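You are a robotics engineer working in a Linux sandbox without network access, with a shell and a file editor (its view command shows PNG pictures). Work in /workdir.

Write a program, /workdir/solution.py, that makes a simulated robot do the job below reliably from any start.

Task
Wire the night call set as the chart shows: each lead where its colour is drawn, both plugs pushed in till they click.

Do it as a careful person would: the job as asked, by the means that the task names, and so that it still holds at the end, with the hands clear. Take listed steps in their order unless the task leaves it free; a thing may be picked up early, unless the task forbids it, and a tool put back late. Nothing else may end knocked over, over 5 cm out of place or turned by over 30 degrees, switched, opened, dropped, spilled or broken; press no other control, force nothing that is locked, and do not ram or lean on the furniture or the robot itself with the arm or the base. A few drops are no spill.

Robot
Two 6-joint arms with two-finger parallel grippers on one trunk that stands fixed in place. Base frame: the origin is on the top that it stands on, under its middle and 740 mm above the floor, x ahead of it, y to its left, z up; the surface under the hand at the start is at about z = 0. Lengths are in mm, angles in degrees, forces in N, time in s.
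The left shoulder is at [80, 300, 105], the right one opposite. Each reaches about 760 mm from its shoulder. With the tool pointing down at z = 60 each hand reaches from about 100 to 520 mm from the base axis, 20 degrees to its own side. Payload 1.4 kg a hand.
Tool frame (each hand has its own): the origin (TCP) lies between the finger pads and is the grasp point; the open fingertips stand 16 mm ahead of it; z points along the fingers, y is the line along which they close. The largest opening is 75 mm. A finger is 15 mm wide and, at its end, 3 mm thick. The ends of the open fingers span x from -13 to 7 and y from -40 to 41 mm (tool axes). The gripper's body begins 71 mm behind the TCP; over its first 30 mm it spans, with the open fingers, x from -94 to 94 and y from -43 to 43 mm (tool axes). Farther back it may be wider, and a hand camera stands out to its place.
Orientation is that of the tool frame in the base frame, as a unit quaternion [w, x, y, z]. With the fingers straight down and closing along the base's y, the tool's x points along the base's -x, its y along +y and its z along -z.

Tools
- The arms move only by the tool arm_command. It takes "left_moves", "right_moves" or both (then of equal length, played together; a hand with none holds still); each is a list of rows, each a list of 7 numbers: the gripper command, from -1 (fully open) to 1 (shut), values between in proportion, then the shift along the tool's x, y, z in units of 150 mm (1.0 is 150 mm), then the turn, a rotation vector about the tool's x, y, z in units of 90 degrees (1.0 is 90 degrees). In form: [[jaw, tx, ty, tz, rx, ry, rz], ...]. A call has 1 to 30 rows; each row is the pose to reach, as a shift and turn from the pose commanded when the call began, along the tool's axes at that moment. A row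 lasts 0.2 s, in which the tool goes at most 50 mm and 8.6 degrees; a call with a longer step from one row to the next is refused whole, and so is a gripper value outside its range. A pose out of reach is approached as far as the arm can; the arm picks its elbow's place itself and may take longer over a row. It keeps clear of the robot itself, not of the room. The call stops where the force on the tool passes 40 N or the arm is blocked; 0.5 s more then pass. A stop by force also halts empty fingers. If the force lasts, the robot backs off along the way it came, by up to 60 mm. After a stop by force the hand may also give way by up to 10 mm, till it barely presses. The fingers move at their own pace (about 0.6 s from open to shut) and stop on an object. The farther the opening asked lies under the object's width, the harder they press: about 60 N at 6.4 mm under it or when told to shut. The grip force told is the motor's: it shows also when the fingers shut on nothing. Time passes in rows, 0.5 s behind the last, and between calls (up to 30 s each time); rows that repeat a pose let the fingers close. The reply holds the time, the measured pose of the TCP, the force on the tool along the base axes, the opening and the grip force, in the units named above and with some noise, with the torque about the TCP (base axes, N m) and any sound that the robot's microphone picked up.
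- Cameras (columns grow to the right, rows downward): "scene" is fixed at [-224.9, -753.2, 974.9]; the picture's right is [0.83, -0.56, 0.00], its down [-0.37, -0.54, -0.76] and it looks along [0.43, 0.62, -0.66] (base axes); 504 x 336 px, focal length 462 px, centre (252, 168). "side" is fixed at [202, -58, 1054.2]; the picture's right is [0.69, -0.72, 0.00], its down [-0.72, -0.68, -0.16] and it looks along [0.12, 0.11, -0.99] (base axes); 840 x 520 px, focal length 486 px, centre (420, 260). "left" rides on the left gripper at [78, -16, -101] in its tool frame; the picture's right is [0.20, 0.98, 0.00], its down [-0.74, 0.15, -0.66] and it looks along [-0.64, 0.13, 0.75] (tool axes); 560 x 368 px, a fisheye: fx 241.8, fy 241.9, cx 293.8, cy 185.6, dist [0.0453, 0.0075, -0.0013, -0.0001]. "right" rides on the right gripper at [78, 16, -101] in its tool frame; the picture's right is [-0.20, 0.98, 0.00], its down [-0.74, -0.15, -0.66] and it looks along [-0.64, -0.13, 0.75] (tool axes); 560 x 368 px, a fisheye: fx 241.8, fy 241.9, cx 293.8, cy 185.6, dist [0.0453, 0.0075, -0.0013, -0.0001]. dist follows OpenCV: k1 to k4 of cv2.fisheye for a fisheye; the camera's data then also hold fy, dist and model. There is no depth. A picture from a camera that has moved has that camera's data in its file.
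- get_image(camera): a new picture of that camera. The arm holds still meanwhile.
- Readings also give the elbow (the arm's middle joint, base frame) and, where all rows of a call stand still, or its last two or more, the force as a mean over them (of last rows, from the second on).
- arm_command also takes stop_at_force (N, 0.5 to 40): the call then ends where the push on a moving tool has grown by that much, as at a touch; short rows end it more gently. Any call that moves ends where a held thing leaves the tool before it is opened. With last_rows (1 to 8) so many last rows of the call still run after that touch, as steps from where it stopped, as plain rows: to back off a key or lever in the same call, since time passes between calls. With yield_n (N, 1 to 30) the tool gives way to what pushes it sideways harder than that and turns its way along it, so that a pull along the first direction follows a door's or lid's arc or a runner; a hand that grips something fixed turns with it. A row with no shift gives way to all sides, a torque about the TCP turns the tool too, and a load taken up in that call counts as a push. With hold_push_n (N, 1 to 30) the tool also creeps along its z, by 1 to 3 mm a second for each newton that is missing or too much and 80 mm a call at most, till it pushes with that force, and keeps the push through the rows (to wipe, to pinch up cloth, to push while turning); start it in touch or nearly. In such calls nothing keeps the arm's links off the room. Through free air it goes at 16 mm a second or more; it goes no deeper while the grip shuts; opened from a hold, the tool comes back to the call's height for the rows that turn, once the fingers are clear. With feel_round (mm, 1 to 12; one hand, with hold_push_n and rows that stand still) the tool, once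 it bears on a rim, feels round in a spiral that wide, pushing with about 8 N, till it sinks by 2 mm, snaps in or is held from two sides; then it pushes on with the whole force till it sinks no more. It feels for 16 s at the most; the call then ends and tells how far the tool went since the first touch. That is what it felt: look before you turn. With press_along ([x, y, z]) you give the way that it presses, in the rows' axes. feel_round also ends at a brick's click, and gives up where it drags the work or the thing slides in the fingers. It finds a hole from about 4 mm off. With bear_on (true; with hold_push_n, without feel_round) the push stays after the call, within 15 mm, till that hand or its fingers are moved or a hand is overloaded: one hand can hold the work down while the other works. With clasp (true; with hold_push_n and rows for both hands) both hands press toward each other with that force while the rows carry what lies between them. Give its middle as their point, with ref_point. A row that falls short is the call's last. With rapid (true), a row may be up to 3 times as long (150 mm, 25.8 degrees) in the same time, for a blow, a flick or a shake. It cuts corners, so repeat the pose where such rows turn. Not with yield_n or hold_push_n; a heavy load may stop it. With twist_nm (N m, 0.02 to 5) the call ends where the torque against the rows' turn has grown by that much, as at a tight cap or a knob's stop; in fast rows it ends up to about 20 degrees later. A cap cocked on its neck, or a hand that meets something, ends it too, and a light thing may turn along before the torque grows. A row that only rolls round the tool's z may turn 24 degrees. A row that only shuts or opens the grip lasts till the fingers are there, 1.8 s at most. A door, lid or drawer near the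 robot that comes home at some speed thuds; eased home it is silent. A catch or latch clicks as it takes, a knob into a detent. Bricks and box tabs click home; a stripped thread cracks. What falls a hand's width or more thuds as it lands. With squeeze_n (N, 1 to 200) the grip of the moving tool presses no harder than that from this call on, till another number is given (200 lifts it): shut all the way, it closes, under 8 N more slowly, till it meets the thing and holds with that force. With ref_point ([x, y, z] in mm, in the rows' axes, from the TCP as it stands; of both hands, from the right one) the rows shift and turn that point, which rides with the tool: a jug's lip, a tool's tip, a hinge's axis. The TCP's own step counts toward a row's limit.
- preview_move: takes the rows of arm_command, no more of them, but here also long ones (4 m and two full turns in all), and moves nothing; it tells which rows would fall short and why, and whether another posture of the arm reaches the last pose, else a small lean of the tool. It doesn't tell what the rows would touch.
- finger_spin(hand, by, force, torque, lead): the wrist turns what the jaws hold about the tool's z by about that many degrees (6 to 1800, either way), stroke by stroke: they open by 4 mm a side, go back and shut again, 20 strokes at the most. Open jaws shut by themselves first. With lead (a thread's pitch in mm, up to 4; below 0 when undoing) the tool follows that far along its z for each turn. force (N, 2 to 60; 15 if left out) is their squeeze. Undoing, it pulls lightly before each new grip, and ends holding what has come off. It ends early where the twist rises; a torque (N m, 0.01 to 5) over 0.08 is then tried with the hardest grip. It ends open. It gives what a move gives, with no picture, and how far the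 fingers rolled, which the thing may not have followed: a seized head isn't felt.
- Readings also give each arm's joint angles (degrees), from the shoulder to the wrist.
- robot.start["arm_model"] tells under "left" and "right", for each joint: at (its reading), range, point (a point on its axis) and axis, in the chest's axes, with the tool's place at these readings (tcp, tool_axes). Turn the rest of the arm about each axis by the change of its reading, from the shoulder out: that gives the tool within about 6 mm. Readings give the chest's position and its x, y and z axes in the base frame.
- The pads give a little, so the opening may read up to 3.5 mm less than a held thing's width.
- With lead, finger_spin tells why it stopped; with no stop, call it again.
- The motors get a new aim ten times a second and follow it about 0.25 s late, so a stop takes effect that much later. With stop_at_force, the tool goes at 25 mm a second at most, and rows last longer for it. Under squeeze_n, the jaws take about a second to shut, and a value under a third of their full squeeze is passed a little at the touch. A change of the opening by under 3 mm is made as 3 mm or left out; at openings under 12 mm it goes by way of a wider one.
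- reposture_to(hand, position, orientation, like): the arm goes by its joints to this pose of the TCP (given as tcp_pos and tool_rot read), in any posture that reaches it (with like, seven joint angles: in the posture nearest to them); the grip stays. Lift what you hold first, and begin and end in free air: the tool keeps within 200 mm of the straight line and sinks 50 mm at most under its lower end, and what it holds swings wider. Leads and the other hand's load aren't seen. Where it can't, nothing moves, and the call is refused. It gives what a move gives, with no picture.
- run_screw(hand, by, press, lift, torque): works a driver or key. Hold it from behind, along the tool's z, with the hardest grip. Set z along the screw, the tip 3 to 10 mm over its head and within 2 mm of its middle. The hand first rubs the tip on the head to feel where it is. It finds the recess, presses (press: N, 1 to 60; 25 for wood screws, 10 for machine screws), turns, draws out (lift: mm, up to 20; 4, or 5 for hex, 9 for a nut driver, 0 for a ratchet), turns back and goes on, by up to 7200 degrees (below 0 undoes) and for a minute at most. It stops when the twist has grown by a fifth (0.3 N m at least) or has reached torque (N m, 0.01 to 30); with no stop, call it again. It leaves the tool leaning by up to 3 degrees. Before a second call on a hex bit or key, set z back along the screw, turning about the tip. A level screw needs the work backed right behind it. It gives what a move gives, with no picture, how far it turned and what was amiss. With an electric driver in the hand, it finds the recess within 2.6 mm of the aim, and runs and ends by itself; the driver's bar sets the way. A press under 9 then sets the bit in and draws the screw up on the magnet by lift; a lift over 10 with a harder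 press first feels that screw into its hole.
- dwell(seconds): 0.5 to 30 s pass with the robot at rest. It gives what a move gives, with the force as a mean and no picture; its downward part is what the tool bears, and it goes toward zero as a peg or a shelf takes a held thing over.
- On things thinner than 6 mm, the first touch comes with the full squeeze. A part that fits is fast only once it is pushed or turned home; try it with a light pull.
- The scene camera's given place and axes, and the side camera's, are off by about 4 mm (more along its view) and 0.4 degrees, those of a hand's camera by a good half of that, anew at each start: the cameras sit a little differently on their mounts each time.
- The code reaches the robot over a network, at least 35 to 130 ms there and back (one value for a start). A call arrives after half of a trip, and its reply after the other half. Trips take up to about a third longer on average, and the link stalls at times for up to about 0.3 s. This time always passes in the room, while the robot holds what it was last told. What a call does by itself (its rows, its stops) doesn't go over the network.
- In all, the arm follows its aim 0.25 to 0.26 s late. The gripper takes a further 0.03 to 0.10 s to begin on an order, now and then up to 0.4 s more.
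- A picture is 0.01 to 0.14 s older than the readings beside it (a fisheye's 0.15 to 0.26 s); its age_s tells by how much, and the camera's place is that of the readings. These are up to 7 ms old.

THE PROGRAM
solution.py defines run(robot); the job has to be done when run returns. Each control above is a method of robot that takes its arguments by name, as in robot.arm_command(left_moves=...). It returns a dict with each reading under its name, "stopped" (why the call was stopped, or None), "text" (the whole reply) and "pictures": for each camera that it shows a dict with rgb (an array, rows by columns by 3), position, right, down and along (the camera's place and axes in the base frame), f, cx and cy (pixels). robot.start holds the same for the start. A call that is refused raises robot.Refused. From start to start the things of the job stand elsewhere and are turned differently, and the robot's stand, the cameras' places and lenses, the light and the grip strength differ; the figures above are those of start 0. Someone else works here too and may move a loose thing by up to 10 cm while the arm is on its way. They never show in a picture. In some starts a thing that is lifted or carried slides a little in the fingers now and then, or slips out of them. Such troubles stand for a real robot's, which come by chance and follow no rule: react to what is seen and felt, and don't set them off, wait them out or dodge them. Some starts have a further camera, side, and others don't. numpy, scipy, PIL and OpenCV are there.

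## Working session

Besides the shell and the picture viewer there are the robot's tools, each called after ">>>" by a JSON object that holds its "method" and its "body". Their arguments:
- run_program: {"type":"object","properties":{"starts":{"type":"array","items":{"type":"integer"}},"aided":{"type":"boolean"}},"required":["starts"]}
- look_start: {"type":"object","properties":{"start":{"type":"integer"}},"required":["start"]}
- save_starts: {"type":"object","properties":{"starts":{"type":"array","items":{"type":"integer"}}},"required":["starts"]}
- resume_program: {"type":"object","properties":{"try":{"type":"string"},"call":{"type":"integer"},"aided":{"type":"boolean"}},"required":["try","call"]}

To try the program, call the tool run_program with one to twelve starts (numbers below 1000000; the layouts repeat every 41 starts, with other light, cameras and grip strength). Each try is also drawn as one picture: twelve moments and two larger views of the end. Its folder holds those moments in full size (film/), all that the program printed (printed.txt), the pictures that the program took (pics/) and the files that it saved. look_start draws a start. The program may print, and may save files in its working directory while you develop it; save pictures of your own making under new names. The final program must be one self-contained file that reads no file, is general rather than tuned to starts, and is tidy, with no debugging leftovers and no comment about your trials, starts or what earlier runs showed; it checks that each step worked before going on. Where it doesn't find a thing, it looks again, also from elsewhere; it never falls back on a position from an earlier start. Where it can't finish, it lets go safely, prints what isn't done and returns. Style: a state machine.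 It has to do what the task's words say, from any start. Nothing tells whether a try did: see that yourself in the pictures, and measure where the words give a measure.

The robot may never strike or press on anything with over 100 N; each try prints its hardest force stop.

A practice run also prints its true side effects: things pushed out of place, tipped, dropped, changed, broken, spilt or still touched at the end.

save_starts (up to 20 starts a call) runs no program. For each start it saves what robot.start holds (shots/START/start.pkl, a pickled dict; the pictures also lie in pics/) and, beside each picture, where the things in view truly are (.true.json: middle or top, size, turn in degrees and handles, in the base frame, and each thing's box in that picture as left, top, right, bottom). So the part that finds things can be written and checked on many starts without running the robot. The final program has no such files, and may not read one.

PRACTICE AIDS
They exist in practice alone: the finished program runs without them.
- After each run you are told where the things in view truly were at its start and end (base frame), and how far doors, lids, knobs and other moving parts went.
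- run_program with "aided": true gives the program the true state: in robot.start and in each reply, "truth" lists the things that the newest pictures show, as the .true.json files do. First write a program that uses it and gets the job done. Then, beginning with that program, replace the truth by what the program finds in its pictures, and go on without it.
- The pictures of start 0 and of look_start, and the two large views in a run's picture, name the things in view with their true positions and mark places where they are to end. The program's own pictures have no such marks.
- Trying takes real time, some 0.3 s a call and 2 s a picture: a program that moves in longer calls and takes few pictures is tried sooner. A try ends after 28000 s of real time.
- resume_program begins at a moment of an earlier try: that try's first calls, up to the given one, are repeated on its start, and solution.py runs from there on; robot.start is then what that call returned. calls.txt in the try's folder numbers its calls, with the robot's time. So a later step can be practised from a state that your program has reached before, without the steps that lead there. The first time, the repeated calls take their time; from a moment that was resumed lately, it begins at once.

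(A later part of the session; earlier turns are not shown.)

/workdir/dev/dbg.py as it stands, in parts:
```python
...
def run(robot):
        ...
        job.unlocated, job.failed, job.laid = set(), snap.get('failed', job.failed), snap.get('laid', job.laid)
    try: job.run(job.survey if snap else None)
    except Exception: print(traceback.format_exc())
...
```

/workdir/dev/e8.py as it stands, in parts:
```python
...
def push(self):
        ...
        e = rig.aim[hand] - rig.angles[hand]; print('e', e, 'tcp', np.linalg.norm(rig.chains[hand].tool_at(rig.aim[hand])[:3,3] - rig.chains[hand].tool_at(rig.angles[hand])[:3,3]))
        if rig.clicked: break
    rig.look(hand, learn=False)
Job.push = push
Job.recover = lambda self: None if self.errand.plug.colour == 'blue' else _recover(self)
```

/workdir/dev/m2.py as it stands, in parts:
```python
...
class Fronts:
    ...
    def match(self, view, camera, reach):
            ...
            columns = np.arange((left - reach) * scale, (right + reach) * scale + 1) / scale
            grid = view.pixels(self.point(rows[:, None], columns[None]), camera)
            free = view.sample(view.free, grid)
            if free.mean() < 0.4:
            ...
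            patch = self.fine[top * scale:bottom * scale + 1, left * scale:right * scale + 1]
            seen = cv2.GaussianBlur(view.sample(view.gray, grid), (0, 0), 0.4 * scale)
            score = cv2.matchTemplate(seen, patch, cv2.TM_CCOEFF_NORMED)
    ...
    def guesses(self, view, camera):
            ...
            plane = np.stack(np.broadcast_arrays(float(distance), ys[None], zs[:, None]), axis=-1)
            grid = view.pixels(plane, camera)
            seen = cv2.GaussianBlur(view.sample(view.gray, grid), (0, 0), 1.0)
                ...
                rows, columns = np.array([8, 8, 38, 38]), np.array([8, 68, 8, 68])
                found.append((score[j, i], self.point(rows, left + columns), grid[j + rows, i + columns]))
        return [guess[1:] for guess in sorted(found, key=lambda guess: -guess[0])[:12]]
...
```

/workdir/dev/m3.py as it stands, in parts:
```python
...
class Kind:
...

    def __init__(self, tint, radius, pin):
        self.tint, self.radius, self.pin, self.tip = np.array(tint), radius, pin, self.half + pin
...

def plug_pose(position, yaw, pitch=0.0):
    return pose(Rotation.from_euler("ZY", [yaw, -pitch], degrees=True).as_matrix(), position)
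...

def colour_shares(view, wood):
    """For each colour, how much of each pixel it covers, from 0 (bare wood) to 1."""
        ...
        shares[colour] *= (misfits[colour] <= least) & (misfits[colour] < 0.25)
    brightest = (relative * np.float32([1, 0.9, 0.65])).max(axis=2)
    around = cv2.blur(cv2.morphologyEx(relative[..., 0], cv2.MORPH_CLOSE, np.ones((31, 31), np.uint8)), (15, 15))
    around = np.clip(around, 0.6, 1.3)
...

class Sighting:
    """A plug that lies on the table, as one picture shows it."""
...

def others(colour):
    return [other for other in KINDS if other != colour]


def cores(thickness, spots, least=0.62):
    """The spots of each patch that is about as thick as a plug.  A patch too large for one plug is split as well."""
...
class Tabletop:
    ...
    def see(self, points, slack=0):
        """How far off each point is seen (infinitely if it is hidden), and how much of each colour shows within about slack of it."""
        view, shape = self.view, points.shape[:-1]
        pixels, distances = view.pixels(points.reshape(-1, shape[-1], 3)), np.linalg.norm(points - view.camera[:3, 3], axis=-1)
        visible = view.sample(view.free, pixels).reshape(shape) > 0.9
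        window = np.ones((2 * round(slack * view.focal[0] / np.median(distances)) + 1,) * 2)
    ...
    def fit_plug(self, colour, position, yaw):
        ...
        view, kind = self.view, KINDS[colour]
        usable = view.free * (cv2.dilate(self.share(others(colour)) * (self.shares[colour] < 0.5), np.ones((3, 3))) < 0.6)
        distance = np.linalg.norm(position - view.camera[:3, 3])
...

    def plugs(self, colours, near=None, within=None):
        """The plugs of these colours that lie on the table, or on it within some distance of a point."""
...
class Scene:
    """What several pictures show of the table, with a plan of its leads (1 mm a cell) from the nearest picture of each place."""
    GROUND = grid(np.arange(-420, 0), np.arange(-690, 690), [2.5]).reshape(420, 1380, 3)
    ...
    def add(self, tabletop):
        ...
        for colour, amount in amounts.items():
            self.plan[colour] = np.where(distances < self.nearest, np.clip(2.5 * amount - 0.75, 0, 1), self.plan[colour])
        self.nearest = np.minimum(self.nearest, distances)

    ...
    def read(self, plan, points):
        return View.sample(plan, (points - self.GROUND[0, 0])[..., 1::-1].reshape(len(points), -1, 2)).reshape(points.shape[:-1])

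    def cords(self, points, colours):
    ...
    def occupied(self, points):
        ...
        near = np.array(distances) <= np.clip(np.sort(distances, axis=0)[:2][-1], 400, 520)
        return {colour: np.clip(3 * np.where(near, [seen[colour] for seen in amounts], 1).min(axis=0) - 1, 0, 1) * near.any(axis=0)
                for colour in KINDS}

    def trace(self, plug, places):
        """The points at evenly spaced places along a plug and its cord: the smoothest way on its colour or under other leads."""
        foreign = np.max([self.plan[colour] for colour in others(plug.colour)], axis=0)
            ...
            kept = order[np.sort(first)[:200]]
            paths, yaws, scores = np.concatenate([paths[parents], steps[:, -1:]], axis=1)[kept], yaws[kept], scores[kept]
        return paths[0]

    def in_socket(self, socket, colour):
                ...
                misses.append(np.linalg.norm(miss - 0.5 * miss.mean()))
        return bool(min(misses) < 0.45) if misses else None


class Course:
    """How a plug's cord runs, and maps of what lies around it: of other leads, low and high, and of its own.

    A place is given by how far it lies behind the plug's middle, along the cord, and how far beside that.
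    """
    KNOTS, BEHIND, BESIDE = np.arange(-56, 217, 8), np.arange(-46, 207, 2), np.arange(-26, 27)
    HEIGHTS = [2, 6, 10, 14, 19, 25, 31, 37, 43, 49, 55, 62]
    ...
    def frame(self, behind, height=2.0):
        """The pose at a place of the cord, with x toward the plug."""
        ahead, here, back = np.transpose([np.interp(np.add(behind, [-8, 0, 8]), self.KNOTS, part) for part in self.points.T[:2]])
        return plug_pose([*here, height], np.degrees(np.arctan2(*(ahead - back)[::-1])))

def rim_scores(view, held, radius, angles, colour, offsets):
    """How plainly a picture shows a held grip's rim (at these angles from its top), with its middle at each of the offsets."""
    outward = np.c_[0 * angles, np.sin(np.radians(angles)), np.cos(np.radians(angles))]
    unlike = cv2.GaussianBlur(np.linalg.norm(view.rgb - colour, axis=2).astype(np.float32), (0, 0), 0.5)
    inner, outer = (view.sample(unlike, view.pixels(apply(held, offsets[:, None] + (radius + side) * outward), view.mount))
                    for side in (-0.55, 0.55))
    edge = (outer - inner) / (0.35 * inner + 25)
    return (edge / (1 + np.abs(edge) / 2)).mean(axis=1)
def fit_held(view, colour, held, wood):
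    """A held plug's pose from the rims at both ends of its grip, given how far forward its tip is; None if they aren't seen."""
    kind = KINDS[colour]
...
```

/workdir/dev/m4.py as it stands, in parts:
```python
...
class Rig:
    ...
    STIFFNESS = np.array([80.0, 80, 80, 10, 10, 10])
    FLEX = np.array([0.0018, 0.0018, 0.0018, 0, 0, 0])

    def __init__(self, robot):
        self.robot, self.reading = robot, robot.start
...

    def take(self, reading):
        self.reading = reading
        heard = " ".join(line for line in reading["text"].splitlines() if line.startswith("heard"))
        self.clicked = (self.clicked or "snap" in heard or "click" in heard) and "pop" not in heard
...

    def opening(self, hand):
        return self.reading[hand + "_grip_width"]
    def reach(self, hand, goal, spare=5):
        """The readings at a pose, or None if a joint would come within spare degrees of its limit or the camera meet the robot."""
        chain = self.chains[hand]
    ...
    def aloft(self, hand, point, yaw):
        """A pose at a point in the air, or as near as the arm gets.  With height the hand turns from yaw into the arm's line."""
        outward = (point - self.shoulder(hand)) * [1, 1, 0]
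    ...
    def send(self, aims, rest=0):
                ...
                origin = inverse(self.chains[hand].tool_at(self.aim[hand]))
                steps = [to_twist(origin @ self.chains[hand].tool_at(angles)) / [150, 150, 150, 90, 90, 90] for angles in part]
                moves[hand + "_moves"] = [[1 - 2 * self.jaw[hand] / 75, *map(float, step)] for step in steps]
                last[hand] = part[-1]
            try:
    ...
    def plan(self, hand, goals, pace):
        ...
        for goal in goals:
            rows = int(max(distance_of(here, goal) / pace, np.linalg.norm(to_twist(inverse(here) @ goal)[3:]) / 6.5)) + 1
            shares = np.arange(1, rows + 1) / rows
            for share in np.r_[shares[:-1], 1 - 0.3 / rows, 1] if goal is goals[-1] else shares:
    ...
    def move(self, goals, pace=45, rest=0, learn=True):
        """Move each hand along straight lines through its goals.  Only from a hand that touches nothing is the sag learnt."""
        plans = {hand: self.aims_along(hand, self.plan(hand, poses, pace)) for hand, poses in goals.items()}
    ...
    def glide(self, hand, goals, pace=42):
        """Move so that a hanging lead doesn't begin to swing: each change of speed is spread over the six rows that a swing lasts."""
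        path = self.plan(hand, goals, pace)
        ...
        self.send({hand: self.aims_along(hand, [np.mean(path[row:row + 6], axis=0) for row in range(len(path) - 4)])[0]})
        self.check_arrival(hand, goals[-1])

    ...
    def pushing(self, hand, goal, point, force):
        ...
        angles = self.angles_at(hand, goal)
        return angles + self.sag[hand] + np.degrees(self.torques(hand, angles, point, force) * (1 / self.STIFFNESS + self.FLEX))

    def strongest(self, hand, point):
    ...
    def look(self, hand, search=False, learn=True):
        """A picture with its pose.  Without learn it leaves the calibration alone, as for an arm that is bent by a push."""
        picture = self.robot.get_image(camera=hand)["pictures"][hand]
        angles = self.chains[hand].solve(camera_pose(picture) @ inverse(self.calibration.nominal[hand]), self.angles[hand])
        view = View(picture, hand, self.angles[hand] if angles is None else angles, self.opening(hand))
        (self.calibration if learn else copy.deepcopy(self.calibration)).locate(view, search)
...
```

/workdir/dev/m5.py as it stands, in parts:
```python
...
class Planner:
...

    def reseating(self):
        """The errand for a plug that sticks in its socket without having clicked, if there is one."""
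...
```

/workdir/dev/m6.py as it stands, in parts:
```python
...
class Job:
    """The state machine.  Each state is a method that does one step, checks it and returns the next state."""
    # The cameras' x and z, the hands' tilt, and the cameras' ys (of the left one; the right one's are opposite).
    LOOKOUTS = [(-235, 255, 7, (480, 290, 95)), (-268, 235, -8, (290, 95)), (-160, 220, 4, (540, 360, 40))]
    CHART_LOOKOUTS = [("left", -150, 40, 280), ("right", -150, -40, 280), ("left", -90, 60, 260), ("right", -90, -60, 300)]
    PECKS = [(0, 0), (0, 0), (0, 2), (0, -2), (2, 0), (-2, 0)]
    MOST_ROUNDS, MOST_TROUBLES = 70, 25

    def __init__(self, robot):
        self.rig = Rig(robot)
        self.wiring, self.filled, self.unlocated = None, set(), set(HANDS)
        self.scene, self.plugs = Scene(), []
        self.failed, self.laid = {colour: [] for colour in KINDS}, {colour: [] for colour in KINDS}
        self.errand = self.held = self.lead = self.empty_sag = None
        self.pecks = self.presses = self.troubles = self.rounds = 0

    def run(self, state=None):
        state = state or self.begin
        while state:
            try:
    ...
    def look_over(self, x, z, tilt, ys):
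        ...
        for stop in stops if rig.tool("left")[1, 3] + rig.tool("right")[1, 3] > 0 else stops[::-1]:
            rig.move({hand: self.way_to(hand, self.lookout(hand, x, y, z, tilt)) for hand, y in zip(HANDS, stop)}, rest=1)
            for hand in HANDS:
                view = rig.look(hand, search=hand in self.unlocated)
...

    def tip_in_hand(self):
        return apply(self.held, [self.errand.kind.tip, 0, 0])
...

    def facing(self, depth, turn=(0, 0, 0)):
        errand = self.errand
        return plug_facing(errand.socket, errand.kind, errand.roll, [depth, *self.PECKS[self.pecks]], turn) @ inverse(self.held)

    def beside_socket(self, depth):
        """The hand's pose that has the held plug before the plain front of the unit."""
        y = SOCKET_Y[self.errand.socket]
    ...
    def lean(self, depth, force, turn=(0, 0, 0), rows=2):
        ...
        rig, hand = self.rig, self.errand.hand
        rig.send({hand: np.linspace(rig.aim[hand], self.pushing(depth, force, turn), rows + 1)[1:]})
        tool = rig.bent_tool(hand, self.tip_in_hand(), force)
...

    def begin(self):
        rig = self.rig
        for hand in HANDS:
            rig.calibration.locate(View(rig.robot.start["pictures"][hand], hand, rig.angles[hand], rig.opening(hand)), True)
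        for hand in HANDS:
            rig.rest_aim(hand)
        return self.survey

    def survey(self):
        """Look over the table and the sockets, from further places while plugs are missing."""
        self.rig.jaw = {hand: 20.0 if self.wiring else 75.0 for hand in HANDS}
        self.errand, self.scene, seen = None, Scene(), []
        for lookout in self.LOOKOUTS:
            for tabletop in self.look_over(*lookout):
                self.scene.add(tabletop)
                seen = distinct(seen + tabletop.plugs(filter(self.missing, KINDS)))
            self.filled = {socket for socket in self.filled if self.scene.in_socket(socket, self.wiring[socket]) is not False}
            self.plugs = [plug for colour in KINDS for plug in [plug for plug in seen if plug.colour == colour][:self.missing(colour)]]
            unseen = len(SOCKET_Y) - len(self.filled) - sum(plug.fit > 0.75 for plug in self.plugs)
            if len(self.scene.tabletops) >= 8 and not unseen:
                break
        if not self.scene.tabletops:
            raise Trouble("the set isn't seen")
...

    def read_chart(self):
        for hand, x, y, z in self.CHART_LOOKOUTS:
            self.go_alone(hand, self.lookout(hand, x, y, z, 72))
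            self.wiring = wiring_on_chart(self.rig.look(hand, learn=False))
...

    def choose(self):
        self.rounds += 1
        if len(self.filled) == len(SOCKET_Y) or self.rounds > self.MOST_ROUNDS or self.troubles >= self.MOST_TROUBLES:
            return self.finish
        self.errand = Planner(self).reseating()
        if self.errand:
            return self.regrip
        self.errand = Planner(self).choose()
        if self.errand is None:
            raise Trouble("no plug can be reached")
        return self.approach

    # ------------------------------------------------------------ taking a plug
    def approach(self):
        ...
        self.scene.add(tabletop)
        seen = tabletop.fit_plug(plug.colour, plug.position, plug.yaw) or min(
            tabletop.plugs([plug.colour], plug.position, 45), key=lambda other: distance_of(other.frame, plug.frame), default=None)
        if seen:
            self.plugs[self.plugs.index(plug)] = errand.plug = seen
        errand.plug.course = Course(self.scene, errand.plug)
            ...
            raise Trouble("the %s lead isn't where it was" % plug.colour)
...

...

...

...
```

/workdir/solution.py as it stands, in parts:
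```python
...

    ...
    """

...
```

View /tmp/a.png

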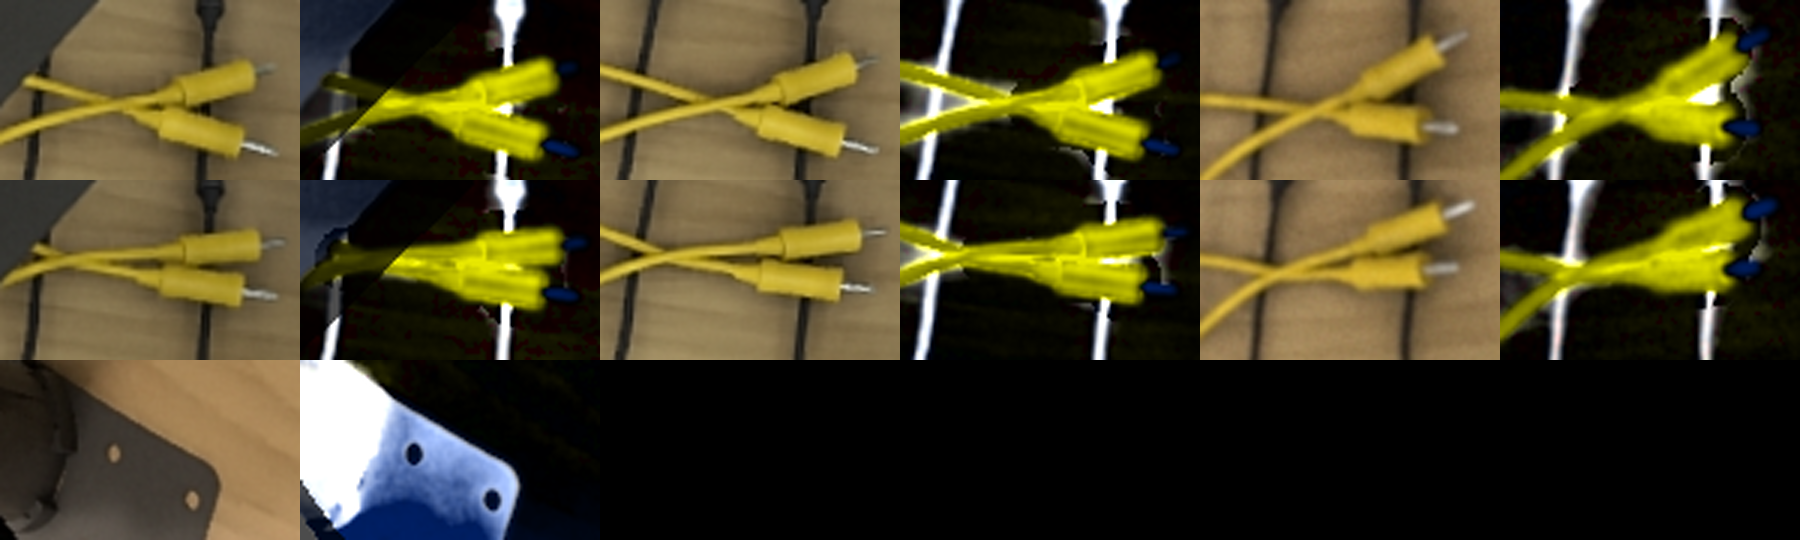

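```bash
cd /workdir/dev; cat > t67.py <<'E'
import pickle
from off import *
for run,n,V,pts in pickle.load(open('/tmp/cases.pkl','rb')):
    if n not in (545,): continue
    P=np.array([-118,40,6.])
    for v in sorted([v for v in V if v.sample(v.free,v.pixels(P[None,None]))>0.5],key=lambda v:np.linalg.norm(v.camera[:3,3]-P))[:3]:
        T=Tabletop(v)
        for y in (22,50):
            px=v.pixels(grid(np.arange(-138,-92,1.5),[y],[6])[None])
            print((v.sample(v.rgb,px)[0]/T.wood)[:,0]); print(v.sample(T.shares['yellow'],px)[0])
        print()
E
python3 t67.py
cat > t68.py <<'E'
import sys,pickle
from off import *
out=[]
for run in sys.argv[1:]:
    L=load(run); k=0
    for v,m,r in views(L,['survey','approach']):
        k+=1
        if m['state']=='approach' and m['colour']=='yellow' or m['state']=='survey' and k%7==0:
            out.append((run,m['n'],m['state'],r['pictures'][m['hand']],m,r.get('truth',[])))
    del L
pickle.dump(out,open('/tmp/views.pkl','wb')); print(len(out))
E
python3 t68.py 031_start45 031_start53 031_start57 031_start58 031_start66
```

```text
[0.66 0.67 0.65 0.59 0.55 0.52 0.55 0.99 1.18 1.27 1.33 1.36 1.32 1.26 1.19 1.05 0.76 0.8  1.03 1.15 1.22 1.27 1.28 1.26 1.22 1.11 0.86 0.55 0.52 0.54 0.55]
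[0.01 0.02 0.   0.   0.04 0.23 0.6  0.68 0.79 0.78 0.7  0.68 0.76 0.89 0.92 0.94 1.   0.99 0.93 0.84 0.78 0.77 0.84 0.9  0.9  0.81 0.71 0.58 0.26 0.12 0.09]
[1.01 1.   1.   0.97 0.93 0.91 0.9  0.87 0.82 0.76 0.91 1.3  1.33 1.01 0.75 0.88 1.3  1.28 1.04 0.89 0.88 0.89 0.9  0.89 0.87 0.87 0.88 0.89 0.92 0.94 0.94]
[0.05 0.04 0.04 0.05 0.06 0.07 0.07 0.08 0.14 0.38 0.66 0.65 0.68 0.79 0.9  0.82 0.67 0.72 0.69 0.45 0.19 0.05 0.   0.   0.05 0.09 0.09 0.08 0.06 0.04 0.03]

[0.78 0.8  0.8  0.8  0.74 0.7  0.68 0.81 1.24 1.4  1.46 1.49 1.43 1.34 1.22 1.03 0.55 0.57 1.11 1.27 1.34 1.37 1.36 1.32 1.25 1.13 0.89 0.63 0.56 0.58 0.58]
[0.   0.   0.   0.   0.   0.01 0.19 0.51 0.65 0.71 0.67 0.63 0.71 0.86 0.92 0.92 0.99 1.   0.83 0.79 0.76 0.76 0.83 0.91 0.91 0.79 0.63 0.43 0.19 0.08 0.07]
[1.02 1.08 1.11 1.1  1.07 1.04 1.01 0.96 0.89 0.83 0.78 0.95 1.44 1.31 0.84 0.58 1.29 1.47 1.21 0.81 0.8  0.88 0.93 0.92 0.91 0.9  0.88 0.88 0.9  0.92 0.96]
[0.06 0.03 0.01 0.   0.02 0.02 0.02 0.03 0.05 0.1  0.35 0.61 0.58 0.66 0.87 1.   0.64 0.62 0.68 0.61 0.26 0.07 0.   0.   0.06 0.07 0.09 0.1  0.09 0.07 0.06]

[0.73 0.72 0.74 0.72 0.69 0.67 0.68 0.86 1.11 1.25 1.29 1.28 1.22 1.14 1.05 0.87 0.64 0.61 0.78 0.96 1.1  1.17 1.21 1.21 1.17 1.09 1.   0.83 0.7  0.67 0.65]
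[0.07 0.07 0.05 0.05 0.05 0.09 0.29 0.53 0.67 0.78 0.84 0.86 0.9  0.94 0.91 0.94 1.   1.   0.92 0.77 0.67 0.63 0.66 0.74 0.8  0.8  0.7  0.54 0.36 0.2  0.11]
[0.92 0.97 0.98 0.97 0.97 0.95 0.93 0.9  0.84 0.77 0.79 0.97 1.15 1.09 0.83 0.78 1.   1.13 1.08 0.92 0.82 0.8  0.82 0.84 0.85 0.85 0.83 0.87 0.89 0.91 0.89]
[0.05 0.03 0.03 0.03 0.02 0.02 0.01 0.   0.05 0.16 0.4  0.58 0.66 0.77 0.97 0.94 0.75 0.66 0.62 0.51 0.31 0.15 0.05 0.03 0.06 0.07 0.09 0.07 0.03 0.   0.  ]

223
```

```bash
cd /workdir/dev; cat > t69.py <<'E'
import pickle,time
from off import *
O={'45':(424.7,-50.3),'53':(474.7,49.8),'57':(474.7,49.8),'58':(474.7,-0.2),'66':(474.7,49.8)}
res={}; false={}; t0=time.time()
for run,n,state,pic,m,truth in pickle.load(open('/tmp/views.pkl','rb')):
    v=View(pic,m['hand'],m['angles'],m['opening']); v.set_mount(m['mount']); v.camera=m['camera']
    o=O[run[-2:]]
    for p in Tabletop(v).plugs(KINDS):
        c=apply(p.frame,[(p.kind.pin-9)/2,0,0]); best=None
        for t in truth:
            if t['name']==p.colour+' plug':
                d=np.array(t['centre'])[:2]-o-c[:2]
                if np.linalg.norm(d)<10: best=(np.linalg.norm(d),abs((t['yaw']+90-p.yaw+90)%180-90),p.fit)
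        if best: res.setdefault((p.colour,state),[]).append(best)
        else: false.setdefault(p.colour,[]).append(round(p.fit,2))
for k,R in sorted(res.items()):
    if k[0] in ('yellow','black') or k[1]=='survey': R=np.array(R); print(k,len(R),'median',np.median(R,0),'p90',np.percentile(R[:,:2],90,0),'fit p10 %.2f'%np.percentile(R[:,2],10))
print({k:(len(v),float(max(v))) for k,v in false.items()}, time.time()-t0)
E
python3 t69.py; python3 - <<'E'
from ed import *
sub('m3.py','''    brightest = (relative * np.float32([1, 0.9, 0.65])).max(axis=2)
''','''    lit_yellow = cv2.dilate(relative[..., 0] * (shares["yellow"] > 0.5), np.ones((15, 15)))
    shares["yellow"] *= np.clip((relative[..., 0] / np.maximum(lit_yellow, 0.1) - 0.5) / 0.2, 0, 1)
    brightest = (relative * np.float32([1, 0.9, 0.65])).max(axis=2)
''')
E
python3 t69.py; python3 t65.py
```

```text
('black', 'approach') 23 median [2.07 1.13 0.95] p90 [3.12 3.59] fit p10 0.90
('black', 'survey') 111 median [1.92 0.69 0.96] p90 [3.25 3.14] fit p10 0.93
('blue', 'survey') 43 median [0.99 0.53 0.98] p90 [1.74 2.03] fit p10 0.96
('green', 'survey') 113 median [1.06 0.38 0.99] p90 [1.94 0.94] fit p10 0.98
('red', 'survey') 117 median [1.12 0.5  0.99] p90 [2.76 1.29] fit p10 0.98
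('yellow', 'approach') 23 median [1.24 1.15 0.97] p90 [6.08 4.92] fit p10 0.82
('yellow', 'survey') 120 median [1.55 0.46 0.96] p90 [2.89 1.57] fit p10 0.92
{'black': (22, 0.96), 'blue': (2, 0.91), 'green': (2, 0.82), 'yellow': (39, 0.88)} 52.702510595321655
('black', 'approach') 23 median [2.12 1.13 0.95] p90 [3.12 3.59] fit p10 0.90
('black', 'survey') 110 median [1.92 0.69 0.96] p90 [3.24 3.12] fit p10 0.93
('blue', 'survey') 43 median [0.99 0.53 0.98] p90 [1.74 2.03] fit p10 0.96
('green', 'survey') 113 median [1.06 0.38 0.99] p90 [1.94 0.94] fit p10 0.98
('red', 'survey') 117 median [1.12 0.5  0.99] p90 [2.76 1.29] fit p10 0.98
('yellow', 'approach') 29 median [1.02 1.35 0.97] p90 [6.5  4.21] fit p10 0.84
('yellow', 'survey') 146 median [1.36 0.94 0.95] p90 [4.99 4.04] fit p10 0.87
{'black': (28, 0.91), 'blue': (1, 0.86), 'green': (2, 0.82), 'yellow': (13, 0.92)} 49.15923857688904
129 2.4s 13 (-101,15,-65 f0.92) (-121,30,-103 f0.89) (-119,62,103 f0.68) | true [((-125), (19), 80), ((-104), (14), 114)]
178 2.5s 13 (-121,29,-103 f0.89) (-103,16,-65 f0.87) | true [((-125), (19), 79), ((-104), (14), 113)]
211 2.4s 13 (-94,20,-49 f0.92) (-115,14,-79 f0.93) | true [((-117), (16), 93), ((-96), (19), 128)]
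259 2.5s 13 (-94,20,-50 f0.92) (-115,14,-82 f0.93) (-121,68,104 f0.73) | true [((-117), (16), 92), ((-96), (19), 128)]
428 2.0s 10 (-93,20,-50 f0.94) (-115,19,-82 f0.89) (-121,66,103 f0.72) | true [((-117), (16), 92), ((-96), (19), 128)]
489 2.2s 11 (-111,14,-65 f0.92) (-131,26,-105 f0.88) (-126,75,87 f0.67) | true [((-135), (18), 76), ((-112), (13), 114)]
513 2.1s 11 (-112,12,-66 f0.89) (-131,27,-103 f0.88) | true [((-135), (17), 79), ((-113), (10), 111)]
545 1.9s 9 (-103,12,-76 f0.92) (-120,20,-89 f0.88) (-117,53,-87 f0.67) | true [((-122), (17), 83), ((-105), (11), 103)]
601 1.9s 9 (-103,12,-76 f0.91) (-120,20,-88 f0.88) (-117,61,96 f0.70) | true [((-122), (17), 83), ((-105), (11), 103)]
662 2.1s 9 (-106,13,-76 f0.93) (-124,22,-95 f0.91) (-119,55,-92 f0.82) | true [((-127), (19), 81), ((-109), (12), 102)]
690 1.8s 9 (-106,13,-76 f0.92) (-125,21,-92 f0.90) (-119,60,-87 f0.76) | true [((-127), (19), 81), ((-109), (12), 102)]
723 1.9s 9 (-136,14,-111 f0.95) (-103,10,-68 f0.96) | true [((-139), (12), 61), ((-105), (9), 109)]
592 1.5s 8 (-100,91,-43 f0.97) (-336,283,-88 f0.75) | true [((-150), (-10), -44), ((-66), (215), -1)]
```

```bash
cd /workdir/dev; python3 - <<'E'
from ed import *
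sub('m3.py','return bool(min(misses) < 0.45) if misses else None','return bool(np.median(misses) < 0.55) if misses else None')
sub('m4.py','''    def opening(self, hand):''','''    def on_foot(self, point):
        """Whether a point lies on one of the dark plates that the arms stand on."""
        return any(np.all(np.abs(point - self.shoulder(hand))[:2] < [50, 115]) for hand in HANDS)

    def opening(self, hand):''')
between('m6.py','''        for lookout in self.LOOKOUTS:
            for tabletop in self.look_over(*lookout):''','''        if not self.scene.tabletops:''','''        for lookout in self.LOOKOUTS:
            for tabletop in self.look_over(*lookout):
                self.scene.add(tabletop)
                seen = distinct(seen + tabletop.plugs(filter(self.missing, KINDS)))
            self.take_stock(seen)
            known = len(self.filled) + len(self.stuck) + sum(plug.fit > 0.75 for plug in self.plugs)
            if len(self.scene.tabletops) >= 8 and known == len(SOCKET_Y):
                break
''')
sub('m6.py','''    def tip_in_hand(self):''','''    def take_stock(self, seen):
        """Tell which plugs are still home, which stick in their sockets without a click, and which lie on the table."""
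        taken = {socket: self.scene.in_socket(socket, colour) for socket, colour in enumerate(self.wiring or [])}
        self.filled = {socket for socket in self.filled if taken[socket] is not False}
        self.stuck = [socket for socket in taken if taken[socket] and socket not in self.filled]
        self.plugs = []
        for colour in KINDS:
            loose = self.missing(colour) - sum(self.wiring[socket] == colour for socket in self.stuck)
            self.plugs += [plug for plug in seen if plug.colour == colour and not self.rig.on_foot(plug.position)][:loose]

    def tip_in_hand(self):''')
sub('m6.py','self.scene, self.plugs = Scene(), []','self.scene, self.plugs, self.stuck = Scene(), [], []')
sub('m6.py','''        self.errand = Planner(self).reseating()
        if self.errand:
            return self.regrip
        self.errand = Planner(self).choose()
        if self.errand is None:
            raise Trouble("no plug can be reached")
        return self.approach
''','''        self.errand = Planner(self).reseating(self.stuck[0]) if self.stuck else Planner(self).choose()
        if self.errand is None:
            raise Trouble("no plug can be reached")
        return self.regrip if self.stuck else self.approach
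''')
s=open('m5.py').read(); i=s.index('    def reseating(self):')
open('m5.py','w').write(s[:i]+'''    def reseating(self, socket):
        """The errand for a plug that sticks in its socket without having clicked."""
        colour, rolls = self.wiring[socket], self.takers(socket)
        if not rolls:
            return None
        hand = min(rolls, key=lambda hand: abs(SOCKET_Y[socket] - self.rig.shoulder(hand)[1]))
        frame = plug_facing(socket, KINDS[colour], rolls[hand], [0.7 * KINDS[colour].pin, 0, 0])
        errand = Errand(Sighting(colour, frame), hand)
        errand.socket, errand.roll = socket, rolls[hand]
        return errand


''')
between('m6.py','''        if not (errand.behind in errand.plug.course.shown''','''    def reach_down(self):''','''        there = errand.behind in errand.plug.course.shown if errand.behind else seen or tabletop.covers(plug)
        change = to_twist(inverse(planned) @ errand.frame())
        as_planned = np.linalg.norm(change[:3]) <= 15 and abs(change[5]) <= 25 and errand.in_the_way() <= expected + 15
        if there and as_planned and Planner(self).can_grip(hand, errand.tool(0), 3):
            return self.reach_down
        self.failed[plug.colour].append(planned[:3, 3])
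        if not there:
            raise Trouble("the %s lead isn't where it was" % plug.colour)
        return self.choose

''')
sub('m6.py','''            self.lean(min(depth, pin) if not rig.clicked else pin, 0, rows=3)
''','''            if rig.clicked:
                self.lean(pin + 1, min(force + 3, 16), turn)
            self.lean(pin if rig.clicked else min(depth, pin), 0, rows=3)
''')
sub('m6.py','MOST_ROUNDS, MOST_TROUBLES = 70, 25','MOST_ROUNDS, MOST_TROUBLES = 80, 40')
E
mkdir -p old/v32; cp m[0-9].py old/v32/; python3 build.py; cp ../solution.py old/v32/solution.py; python3 -c "import ast;ast.parse(open('../solution.py').read())"; sed -n 60,82p m2.py; sed -n 252,258p m2.py; grep -n 'gripper\b\|\.lit\b' m*.py | grep -v '"""' | head
```

```text
        points = (corners[:, None] * share + corners[None] * (1 - share)).reshape(-1, 3)
        mask = np.zeros(self.gray.shape, np.uint8)
        outline = cv2.convexHull(np.round(self.pixels(points, camera) * 8).astype(np.int32))
        return cv2.fillConvexPoly(mask, outline, 1, shift=3)

    def finger(self, shape, side):
        return (shape + [0, self.opening / 2, 0]) * [1, side, 1]

    def fingertips(self, mount):
        """Points of the two open fingers (tool axes) and the pixels that show them, where these stand out clearly."""
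        points, pixels = [], []
        for side in (1, -1):
            point = self.finger(np.array([6.0, 1.5, 12]), side)
            expected = self.pixels(point, mount)
            column, row = np.round(expected).astype(int)
            outline = (self.pixels(self.finger(FINGERTIP, side), mount) - [column - 12, row - 12]) * 8 + 3.5
            shape = cv2.fillConvexPoly(np.full((200, 200), 255, np.uint8), cv2.convexHull(np.round(outline).astype(np.int32)), 0)
            shape = cv2.GaussianBlur(cv2.resize(shape, (25, 25), interpolation=cv2.INTER_AREA).astype(np.float32), (0, 0), 0.8)
            seen = self.gray[row - 24:row + 25, column - 24:column + 25]
            score = cv2.matchTemplate(seen, shape, cv2.TM_CCOEFF_NORMED)
            j, i = np.add(np.unravel_index(score[1:-1, 1:-1].argmax(), (23, 23)), 1)
            if score[j, i] > 0.94:
                points.append(point)
        self.spread[part, part] += np.diag((1 - keep[part] ** 2) * self.PLAY ** 2)
        self.last_angles[hand] = angles

    def track(self, view, reaches):
        """Correct the state by matches sought within each of the reaches in turn.  Returns how many fit, and the spread."""
        before = self.state.copy()
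        for reach in reaches:
m2.py:3:# One finger (tool axes, y outward from its pad) and the gripper's body, as the corners of convex shapes.
m2.py:26:        self.camera = self.mount = self.free = self.lit = None
m2.py:91:        self.lit = np.hypot(columns - self.centre[0], rows - self.centre[1]) < 282
m2.py:95:        self.gripper = hidden > 0
m2.py:96:        self.free = (self.lit & (cv2.dilate(hidden, np.ones((7, 7), np.uint8)) == 0)).astype(np.float32)
```

```bash
cd /workdir/dev; python3 - <<'E'
from ed import *
# ---- m2
f='m2.py'
sub(f,'self.camera = self.mount = self.free = self.lit = None','self.camera = self.mount = self.free = None')
sub(f,'        self.lit = np.hypot(','        lit = np.hypot(')
sub(f,'        self.gripper = hidden > 0\n','')
sub(f,'(self.lit & (cv2','(lit & (cv2')
between(f,'            shape = cv2.fillConvexPoly(np.full((200','            seen = self.gray[row - 24','''            shape = np.full((200, 200), 255, np.uint8)
            cv2.fillConvexPoly(shape, cv2.convexHull(np.round(outline).astype(np.int32)), 0)
            shape = cv2.resize(shape, (25, 25), interpolation=cv2.INTER_AREA)
            shape = cv2.GaussianBlur(shape.astype(np.float32), (0, 0), 0.8)
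''')
sub(f,'Correct the state by matches sought within each of the reaches in turn.  Returns how many fit, and the spread.','Correct the state by matches sought within each reach in turn.  Returns how many fit, and the spread.')
sub(f,'''            grid = view.pixels(self.point(rows[:, None], columns[None]), camera)
            free = view.sample(view.free, grid)''','''            area = view.pixels(self.point(rows[:, None], columns[None]), camera)
            free = view.sample(view.free, area)''')
sub(f,'view.sample(view.gray, grid)','view.sample(view.gray, area)',2)
sub(f,'grid = view.pixels(plane, camera)','area = view.pixels(plane, camera)')
sub(f,'grid[j + rows, i + columns]','area[j + rows, i + columns]')
# ---- m3
f='m3.py'
between(f,'def colour_shares(view, wood):','class Sighting:','''def hue_shares(relative):
    """For each colour but black, how much of it is mixed with the wood's in each pixel."""
    shares, misfits = {}, {}
    for colour in others("black"):
        basis = np.stack([KINDS[colour].tint, np.ones(3)]).astype(np.float32)
        amounts = relative @ np.linalg.pinv(basis)
        total = np.maximum(amounts.sum(axis=2), 0.3)
        shares[colour] = np.clip(amounts[..., 0] / total, 0, 1)
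        misfits[colour] = np.linalg.norm(relative - np.maximum(amounts, [0, -1]) @ basis, axis=2) / total
    least = np.min(list(misfits.values()), axis=0)
    return {colour: shares[colour] * ((misfit <= least) & (misfit < 0.25)) for colour, misfit in misfits.items()}


def colour_shares(view, wood):
    """For each colour, how much of each pixel it covers, from 0 (bare wood) to 1.

    The shadow beside a plug is dark and takes on the plug's tint; it counts neither as black nor as yellow.
    """
    relative = cv2.GaussianBlur(view.rgb, (0, 0), 0.6) / wood.astype(np.float32)
    shares = hue_shares(relative)
    lit_yellow = cv2.dilate(relative[..., 0] * (shares["yellow"] > 0.5), np.ones((15, 15)))
    shares["yellow"] *= np.clip((relative[..., 0] / np.maximum(lit_yellow, 0.1) - 0.5) / 0.2, 0, 1)
    brightest = (relative * np.float32([1, 0.9, 0.65])).max(axis=2)
    around = cv2.blur(cv2.morphologyEx(relative[..., 0], cv2.MORPH_CLOSE, np.ones((31, 31), np.uint8)), (15, 15))
    around = np.clip(around, 0.6, 1.3)
    black = np.clip((0.75 * around - brightest) / (0.75 * around - 0.27), 0, 1)
    for colour in ("blue", "green", "red"):
        shares[colour] *= np.clip((brightest - 0.22) / 0.15, 0, 1)
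        black *= np.clip(2 - 3 * shares[colour], 0, 1)
    plugs = cv2.erode((np.max(list(shares.values()), axis=0) > 0.7).astype(np.uint8), np.ones((5, 5)))
    shaded = cv2.dilate(plugs, cv2.getStructuringElement(cv2.MORPH_ELLIPSE, (23, 23))) > 0
    return {**shares, "black": np.where(shaded, np.clip((black - 0.65) / 0.3, 0, 1), black)}


def outside(view, frame, pixels, *parts):
    """How far the pixels lie outside the outline of some convex parts of a plug."""
    outlines = [(view.pixels(apply(frame, part)) @ DIRECTIONS).max(axis=0) for part in parts]
    return np.min([(pixels @ DIRECTIONS - outline).max(axis=1) for outline in outlines], axis=0)


def coverage(view, kind, frame, pixels, softness):
    """How much of each pixel a plug covers."""
    return 1 / (1 + np.exp(np.clip(outside(view, frame, pixels, kind.grip, kind.boot) / softness, -30, 30)))


def pixels_around(view, kind, frame, usable, margin):
    """The usable pixels on and near a plug's outline, but for those where its cord leaves."""
    outline = view.pixels(apply(frame, np.r_[kind.grip, kind.boot]))
    low = np.maximum(outline.min(axis=0) - margin, 0).astype(int)
    high = np.maximum(outline.max(axis=0) + margin + 1, 0).astype(int)
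    pixels = np.argwhere(usable[low[1]:high[1], low[0]:high[0]] > 0)[:, ::-1] + low
    cord = kind.rings((-kind.half - 11, 5), (-kind.half - 25, 9))
    near = outside(view, frame, pixels, kind.grip, kind.boot) < margin
    return pixels[near & (outside(view, frame, pixels, cord) > 0)]


''')
sub(f,'''def others(colour):
    return [other for other in KINDS if other != colour]


''','')
sub(f,'def plug_pose(position, yaw, pitch=0.0):','''def others(colour):
    return [other for other in KINDS if other != colour]


def plug_pose(position, yaw, pitch=0.0):''')
between(f,'        """How far off each point is seen','        visible = view.sample','''        """How far off each point is seen (infinitely if hidden), and how much of each colour shows within slack."""
        view, shape = self.view, points.shape[:-1]
        pixels = view.pixels(points.reshape(-1, shape[-1], 3))
        distances = np.linalg.norm(points - view.camera[:3, 3], axis=-1)
''')
between(f,'        usable = view.free * (cv2.dilate(self.share(others','    def plugs(self, colours','''        foreign = self.share(others(colour)) * (self.shares[colour] < 0.5)
        usable = view.free * (cv2.dilate(foreign, np.ones((3, 3))) < 0.6)
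        distance = np.linalg.norm(position - view.camera[:3, 3])
        place = np.r_[position[:2], yaw]

        def frame_after(step):
            x, y, turn = place + step
            return plug_pose([x, y, kind.radius], turn)

        for margin, softness in ((5, 1.0), (2.5, 0.5)):
            pixels = pixels_around(view, kind, frame_after(0), usable, max(3, margin * view.focal[0] / distance))
            if len(pixels) < 40:
                return None
            pixels = pixels[::1 + len(pixels) // 900]
            seen = self.shares[colour][pixels[:, 1], pixels[:, 0]]
            place += least_squares(lambda step: coverage(view, kind, frame_after(step), pixels, softness) - seen,
                                   [0, 0, 0], loss="soft_l1", f_scale=0.4, x_scale=[1, 1, 4], xtol=0.01, max_nfev=10).x
        frame = frame_after(0)
        drawn = coverage(view, kind, frame, pixels, 0.5)
        fit = 1 - ((drawn - seen) ** 2).sum() / max((drawn ** 2).sum(), 1)
        outline = view.pixels(apply(frame, np.r_[kind.grip, kind.boot]))[None]
        hidden = view.sample(view.free, outline).mean() < 0.93 or view.sample(usable, outline).mean() < 0.35
        inside_rail = apply(frame, kind.grip)[:, 0].max() > -8
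        if fit < 0.65 or hidden or inside_rail:
            return None
        return Sighting(colour, frame, fit, fit + 0.2 * self.cord_behind(colour, frame) - distance / 2000)

''')
sub(f,'What several pictures show of the table, with a plan of its leads (1 mm a cell) from the nearest picture of each place.','What several pictures show of the table, with a plan of its leads (1 mm a cell) from the nearest ones.')
sub(f,'''            self.plan[colour] = np.where(distances < self.nearest, np.clip(2.5 * amount - 0.75, 0, 1), self.plan[colour])
''','''            lead = np.clip(2.5 * amount - 0.75, 0, 1)
            self.plan[colour] = np.where(distances < self.nearest, lead, self.plan[colour])
''')
sub(f,'''        return View.sample(plan, (points - self.GROUND[0, 0])[..., 1::-1].reshape(len(points), -1, 2)).reshape(points.shape[:-1])
''','''        cells = (points - self.GROUND[0, 0])[..., 1::-1]
        return View.sample(plan, cells.reshape(len(points), -1, 2)).reshape(points.shape[:-1])
''')
between(f,'        return {colour: np.clip(3 * np.where(near','    def trace(self','''        least = {colour: np.where(near, [seen[colour] for seen in amounts], 1).min(axis=0) for colour in KINDS}
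        return {colour: np.clip(3 * least[colour] - 1, 0, 1) * near.any(axis=0) for colour in KINDS}

''')
sub(f,'The points at evenly spaced places along a plug and its cord: the smoothest way on its colour or under other leads.','Points at even places along a plug and its cord: the smoothest way on its colour or under other leads.')
sub(f,'''            paths, yaws, scores = np.concatenate([paths[parents], steps[:, -1:]], axis=1)[kept], yaws[kept], scores[kept]
''','''            paths = np.concatenate([paths[parents], steps[:, -1:]], axis=1)
            paths, yaws, scores = paths[kept], yaws[kept], scores[kept]
''')
sub(f,'''        ahead, here, back = np.transpose([np.interp(np.add(behind, [-8, 0, 8]), self.KNOTS, part) for part in self.points.T[:2]])
''','''        places = np.add(behind, [-8, 0, 8])
        ahead, here, back = np.transpose([np.interp(places, self.KNOTS, part) for part in self.points.T[:2]])
''')
sub(f,"How plainly a picture shows a held grip's rim (at these angles from its top), with its middle at each of the offsets.","How plainly a held grip's rim shows (at these angles from its top), with its middle at each of the offsets.")
between(f,'    inner, outer = (view.sample(unlike','    edge = (outer','''    rims = [apply(held, offsets[:, None] + (radius + side) * outward) for side in (-0.55, 0.55)]
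    inner, outer = (view.sample(unlike, view.pixels(rim, view.mount)) for rim in rims)
''')
sub(f,"A held plug's pose from the rims at both ends of its grip, given how far forward its tip is; None if they aren't seen.","A held plug's pose from the two rims of its grip, given how far forward its tip is; None if they aren't seen.")
sub(f,'''class Course:
    """How a plug's cord runs, and maps of what lies around it: of other leads, low and high, and of its own.

    A place is given by how far it lies behind the plug's middle, along the cord, and how far beside that.
''','''class Course:
    """How a plug's cord runs, and maps of what lies around it: of other leads, low and high, and of its own.

    A place is given by how far it lies behind the plug's middle, along the cord, and how far beside that.  Also kept
    are the places where the cord is shown, where it is lying on the table, and where it runs under each other lead.
''')
# ---- m4
f='m4.py'
sub(f,'The readings at a pose, or None if a joint would come within spare degrees of its limit or the camera meet the robot.','The readings at a pose; None if a joint has fewer degrees to spare, or the camera would meet the robot.')
sub(f,"A pose at a point in the air, or as near as the arm gets.  With height the hand turns from yaw into the arm's line.","A pose as near a point in the air as the arm gets.  With height it turns from yaw into the arm's line.")
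between(f,'                steps = [to_twist(origin','                last[hand] = part','''                steps = [to_twist(origin @ self.chains[hand].tool_at(angles)) / self.ROW_UNITS for angles in part]
                moves[hand + "_moves"] = [[1 - 2 * self.jaw[hand] / 75, *map(float, step)] for step in steps]
''')
sub(f,'''    FLEX = np.array([0.0018, 0.0018, 0.0018, 0, 0, 0])
''','''    FLEX = np.array([0.0018, 0.0018, 0.0018, 0, 0, 0])
    ROW_UNITS = np.array([150, 150, 150, 90, 90, 90])
''')
sub(f,'''    def take(self, reading):
''','''    def take(self, reading):
        """Keep a reply: the joints' angles, made finer by the tool's pose, and whether a plug was heard to click."""
''')
sub(f,'''            rows = int(max(distance_of(here, goal) / pace, np.linalg.norm(to_twist(inverse(here) @ goal)[3:]) / 6.5)) + 1
''','''            turn = np.linalg.norm(to_twist(inverse(here) @ goal)[3:])
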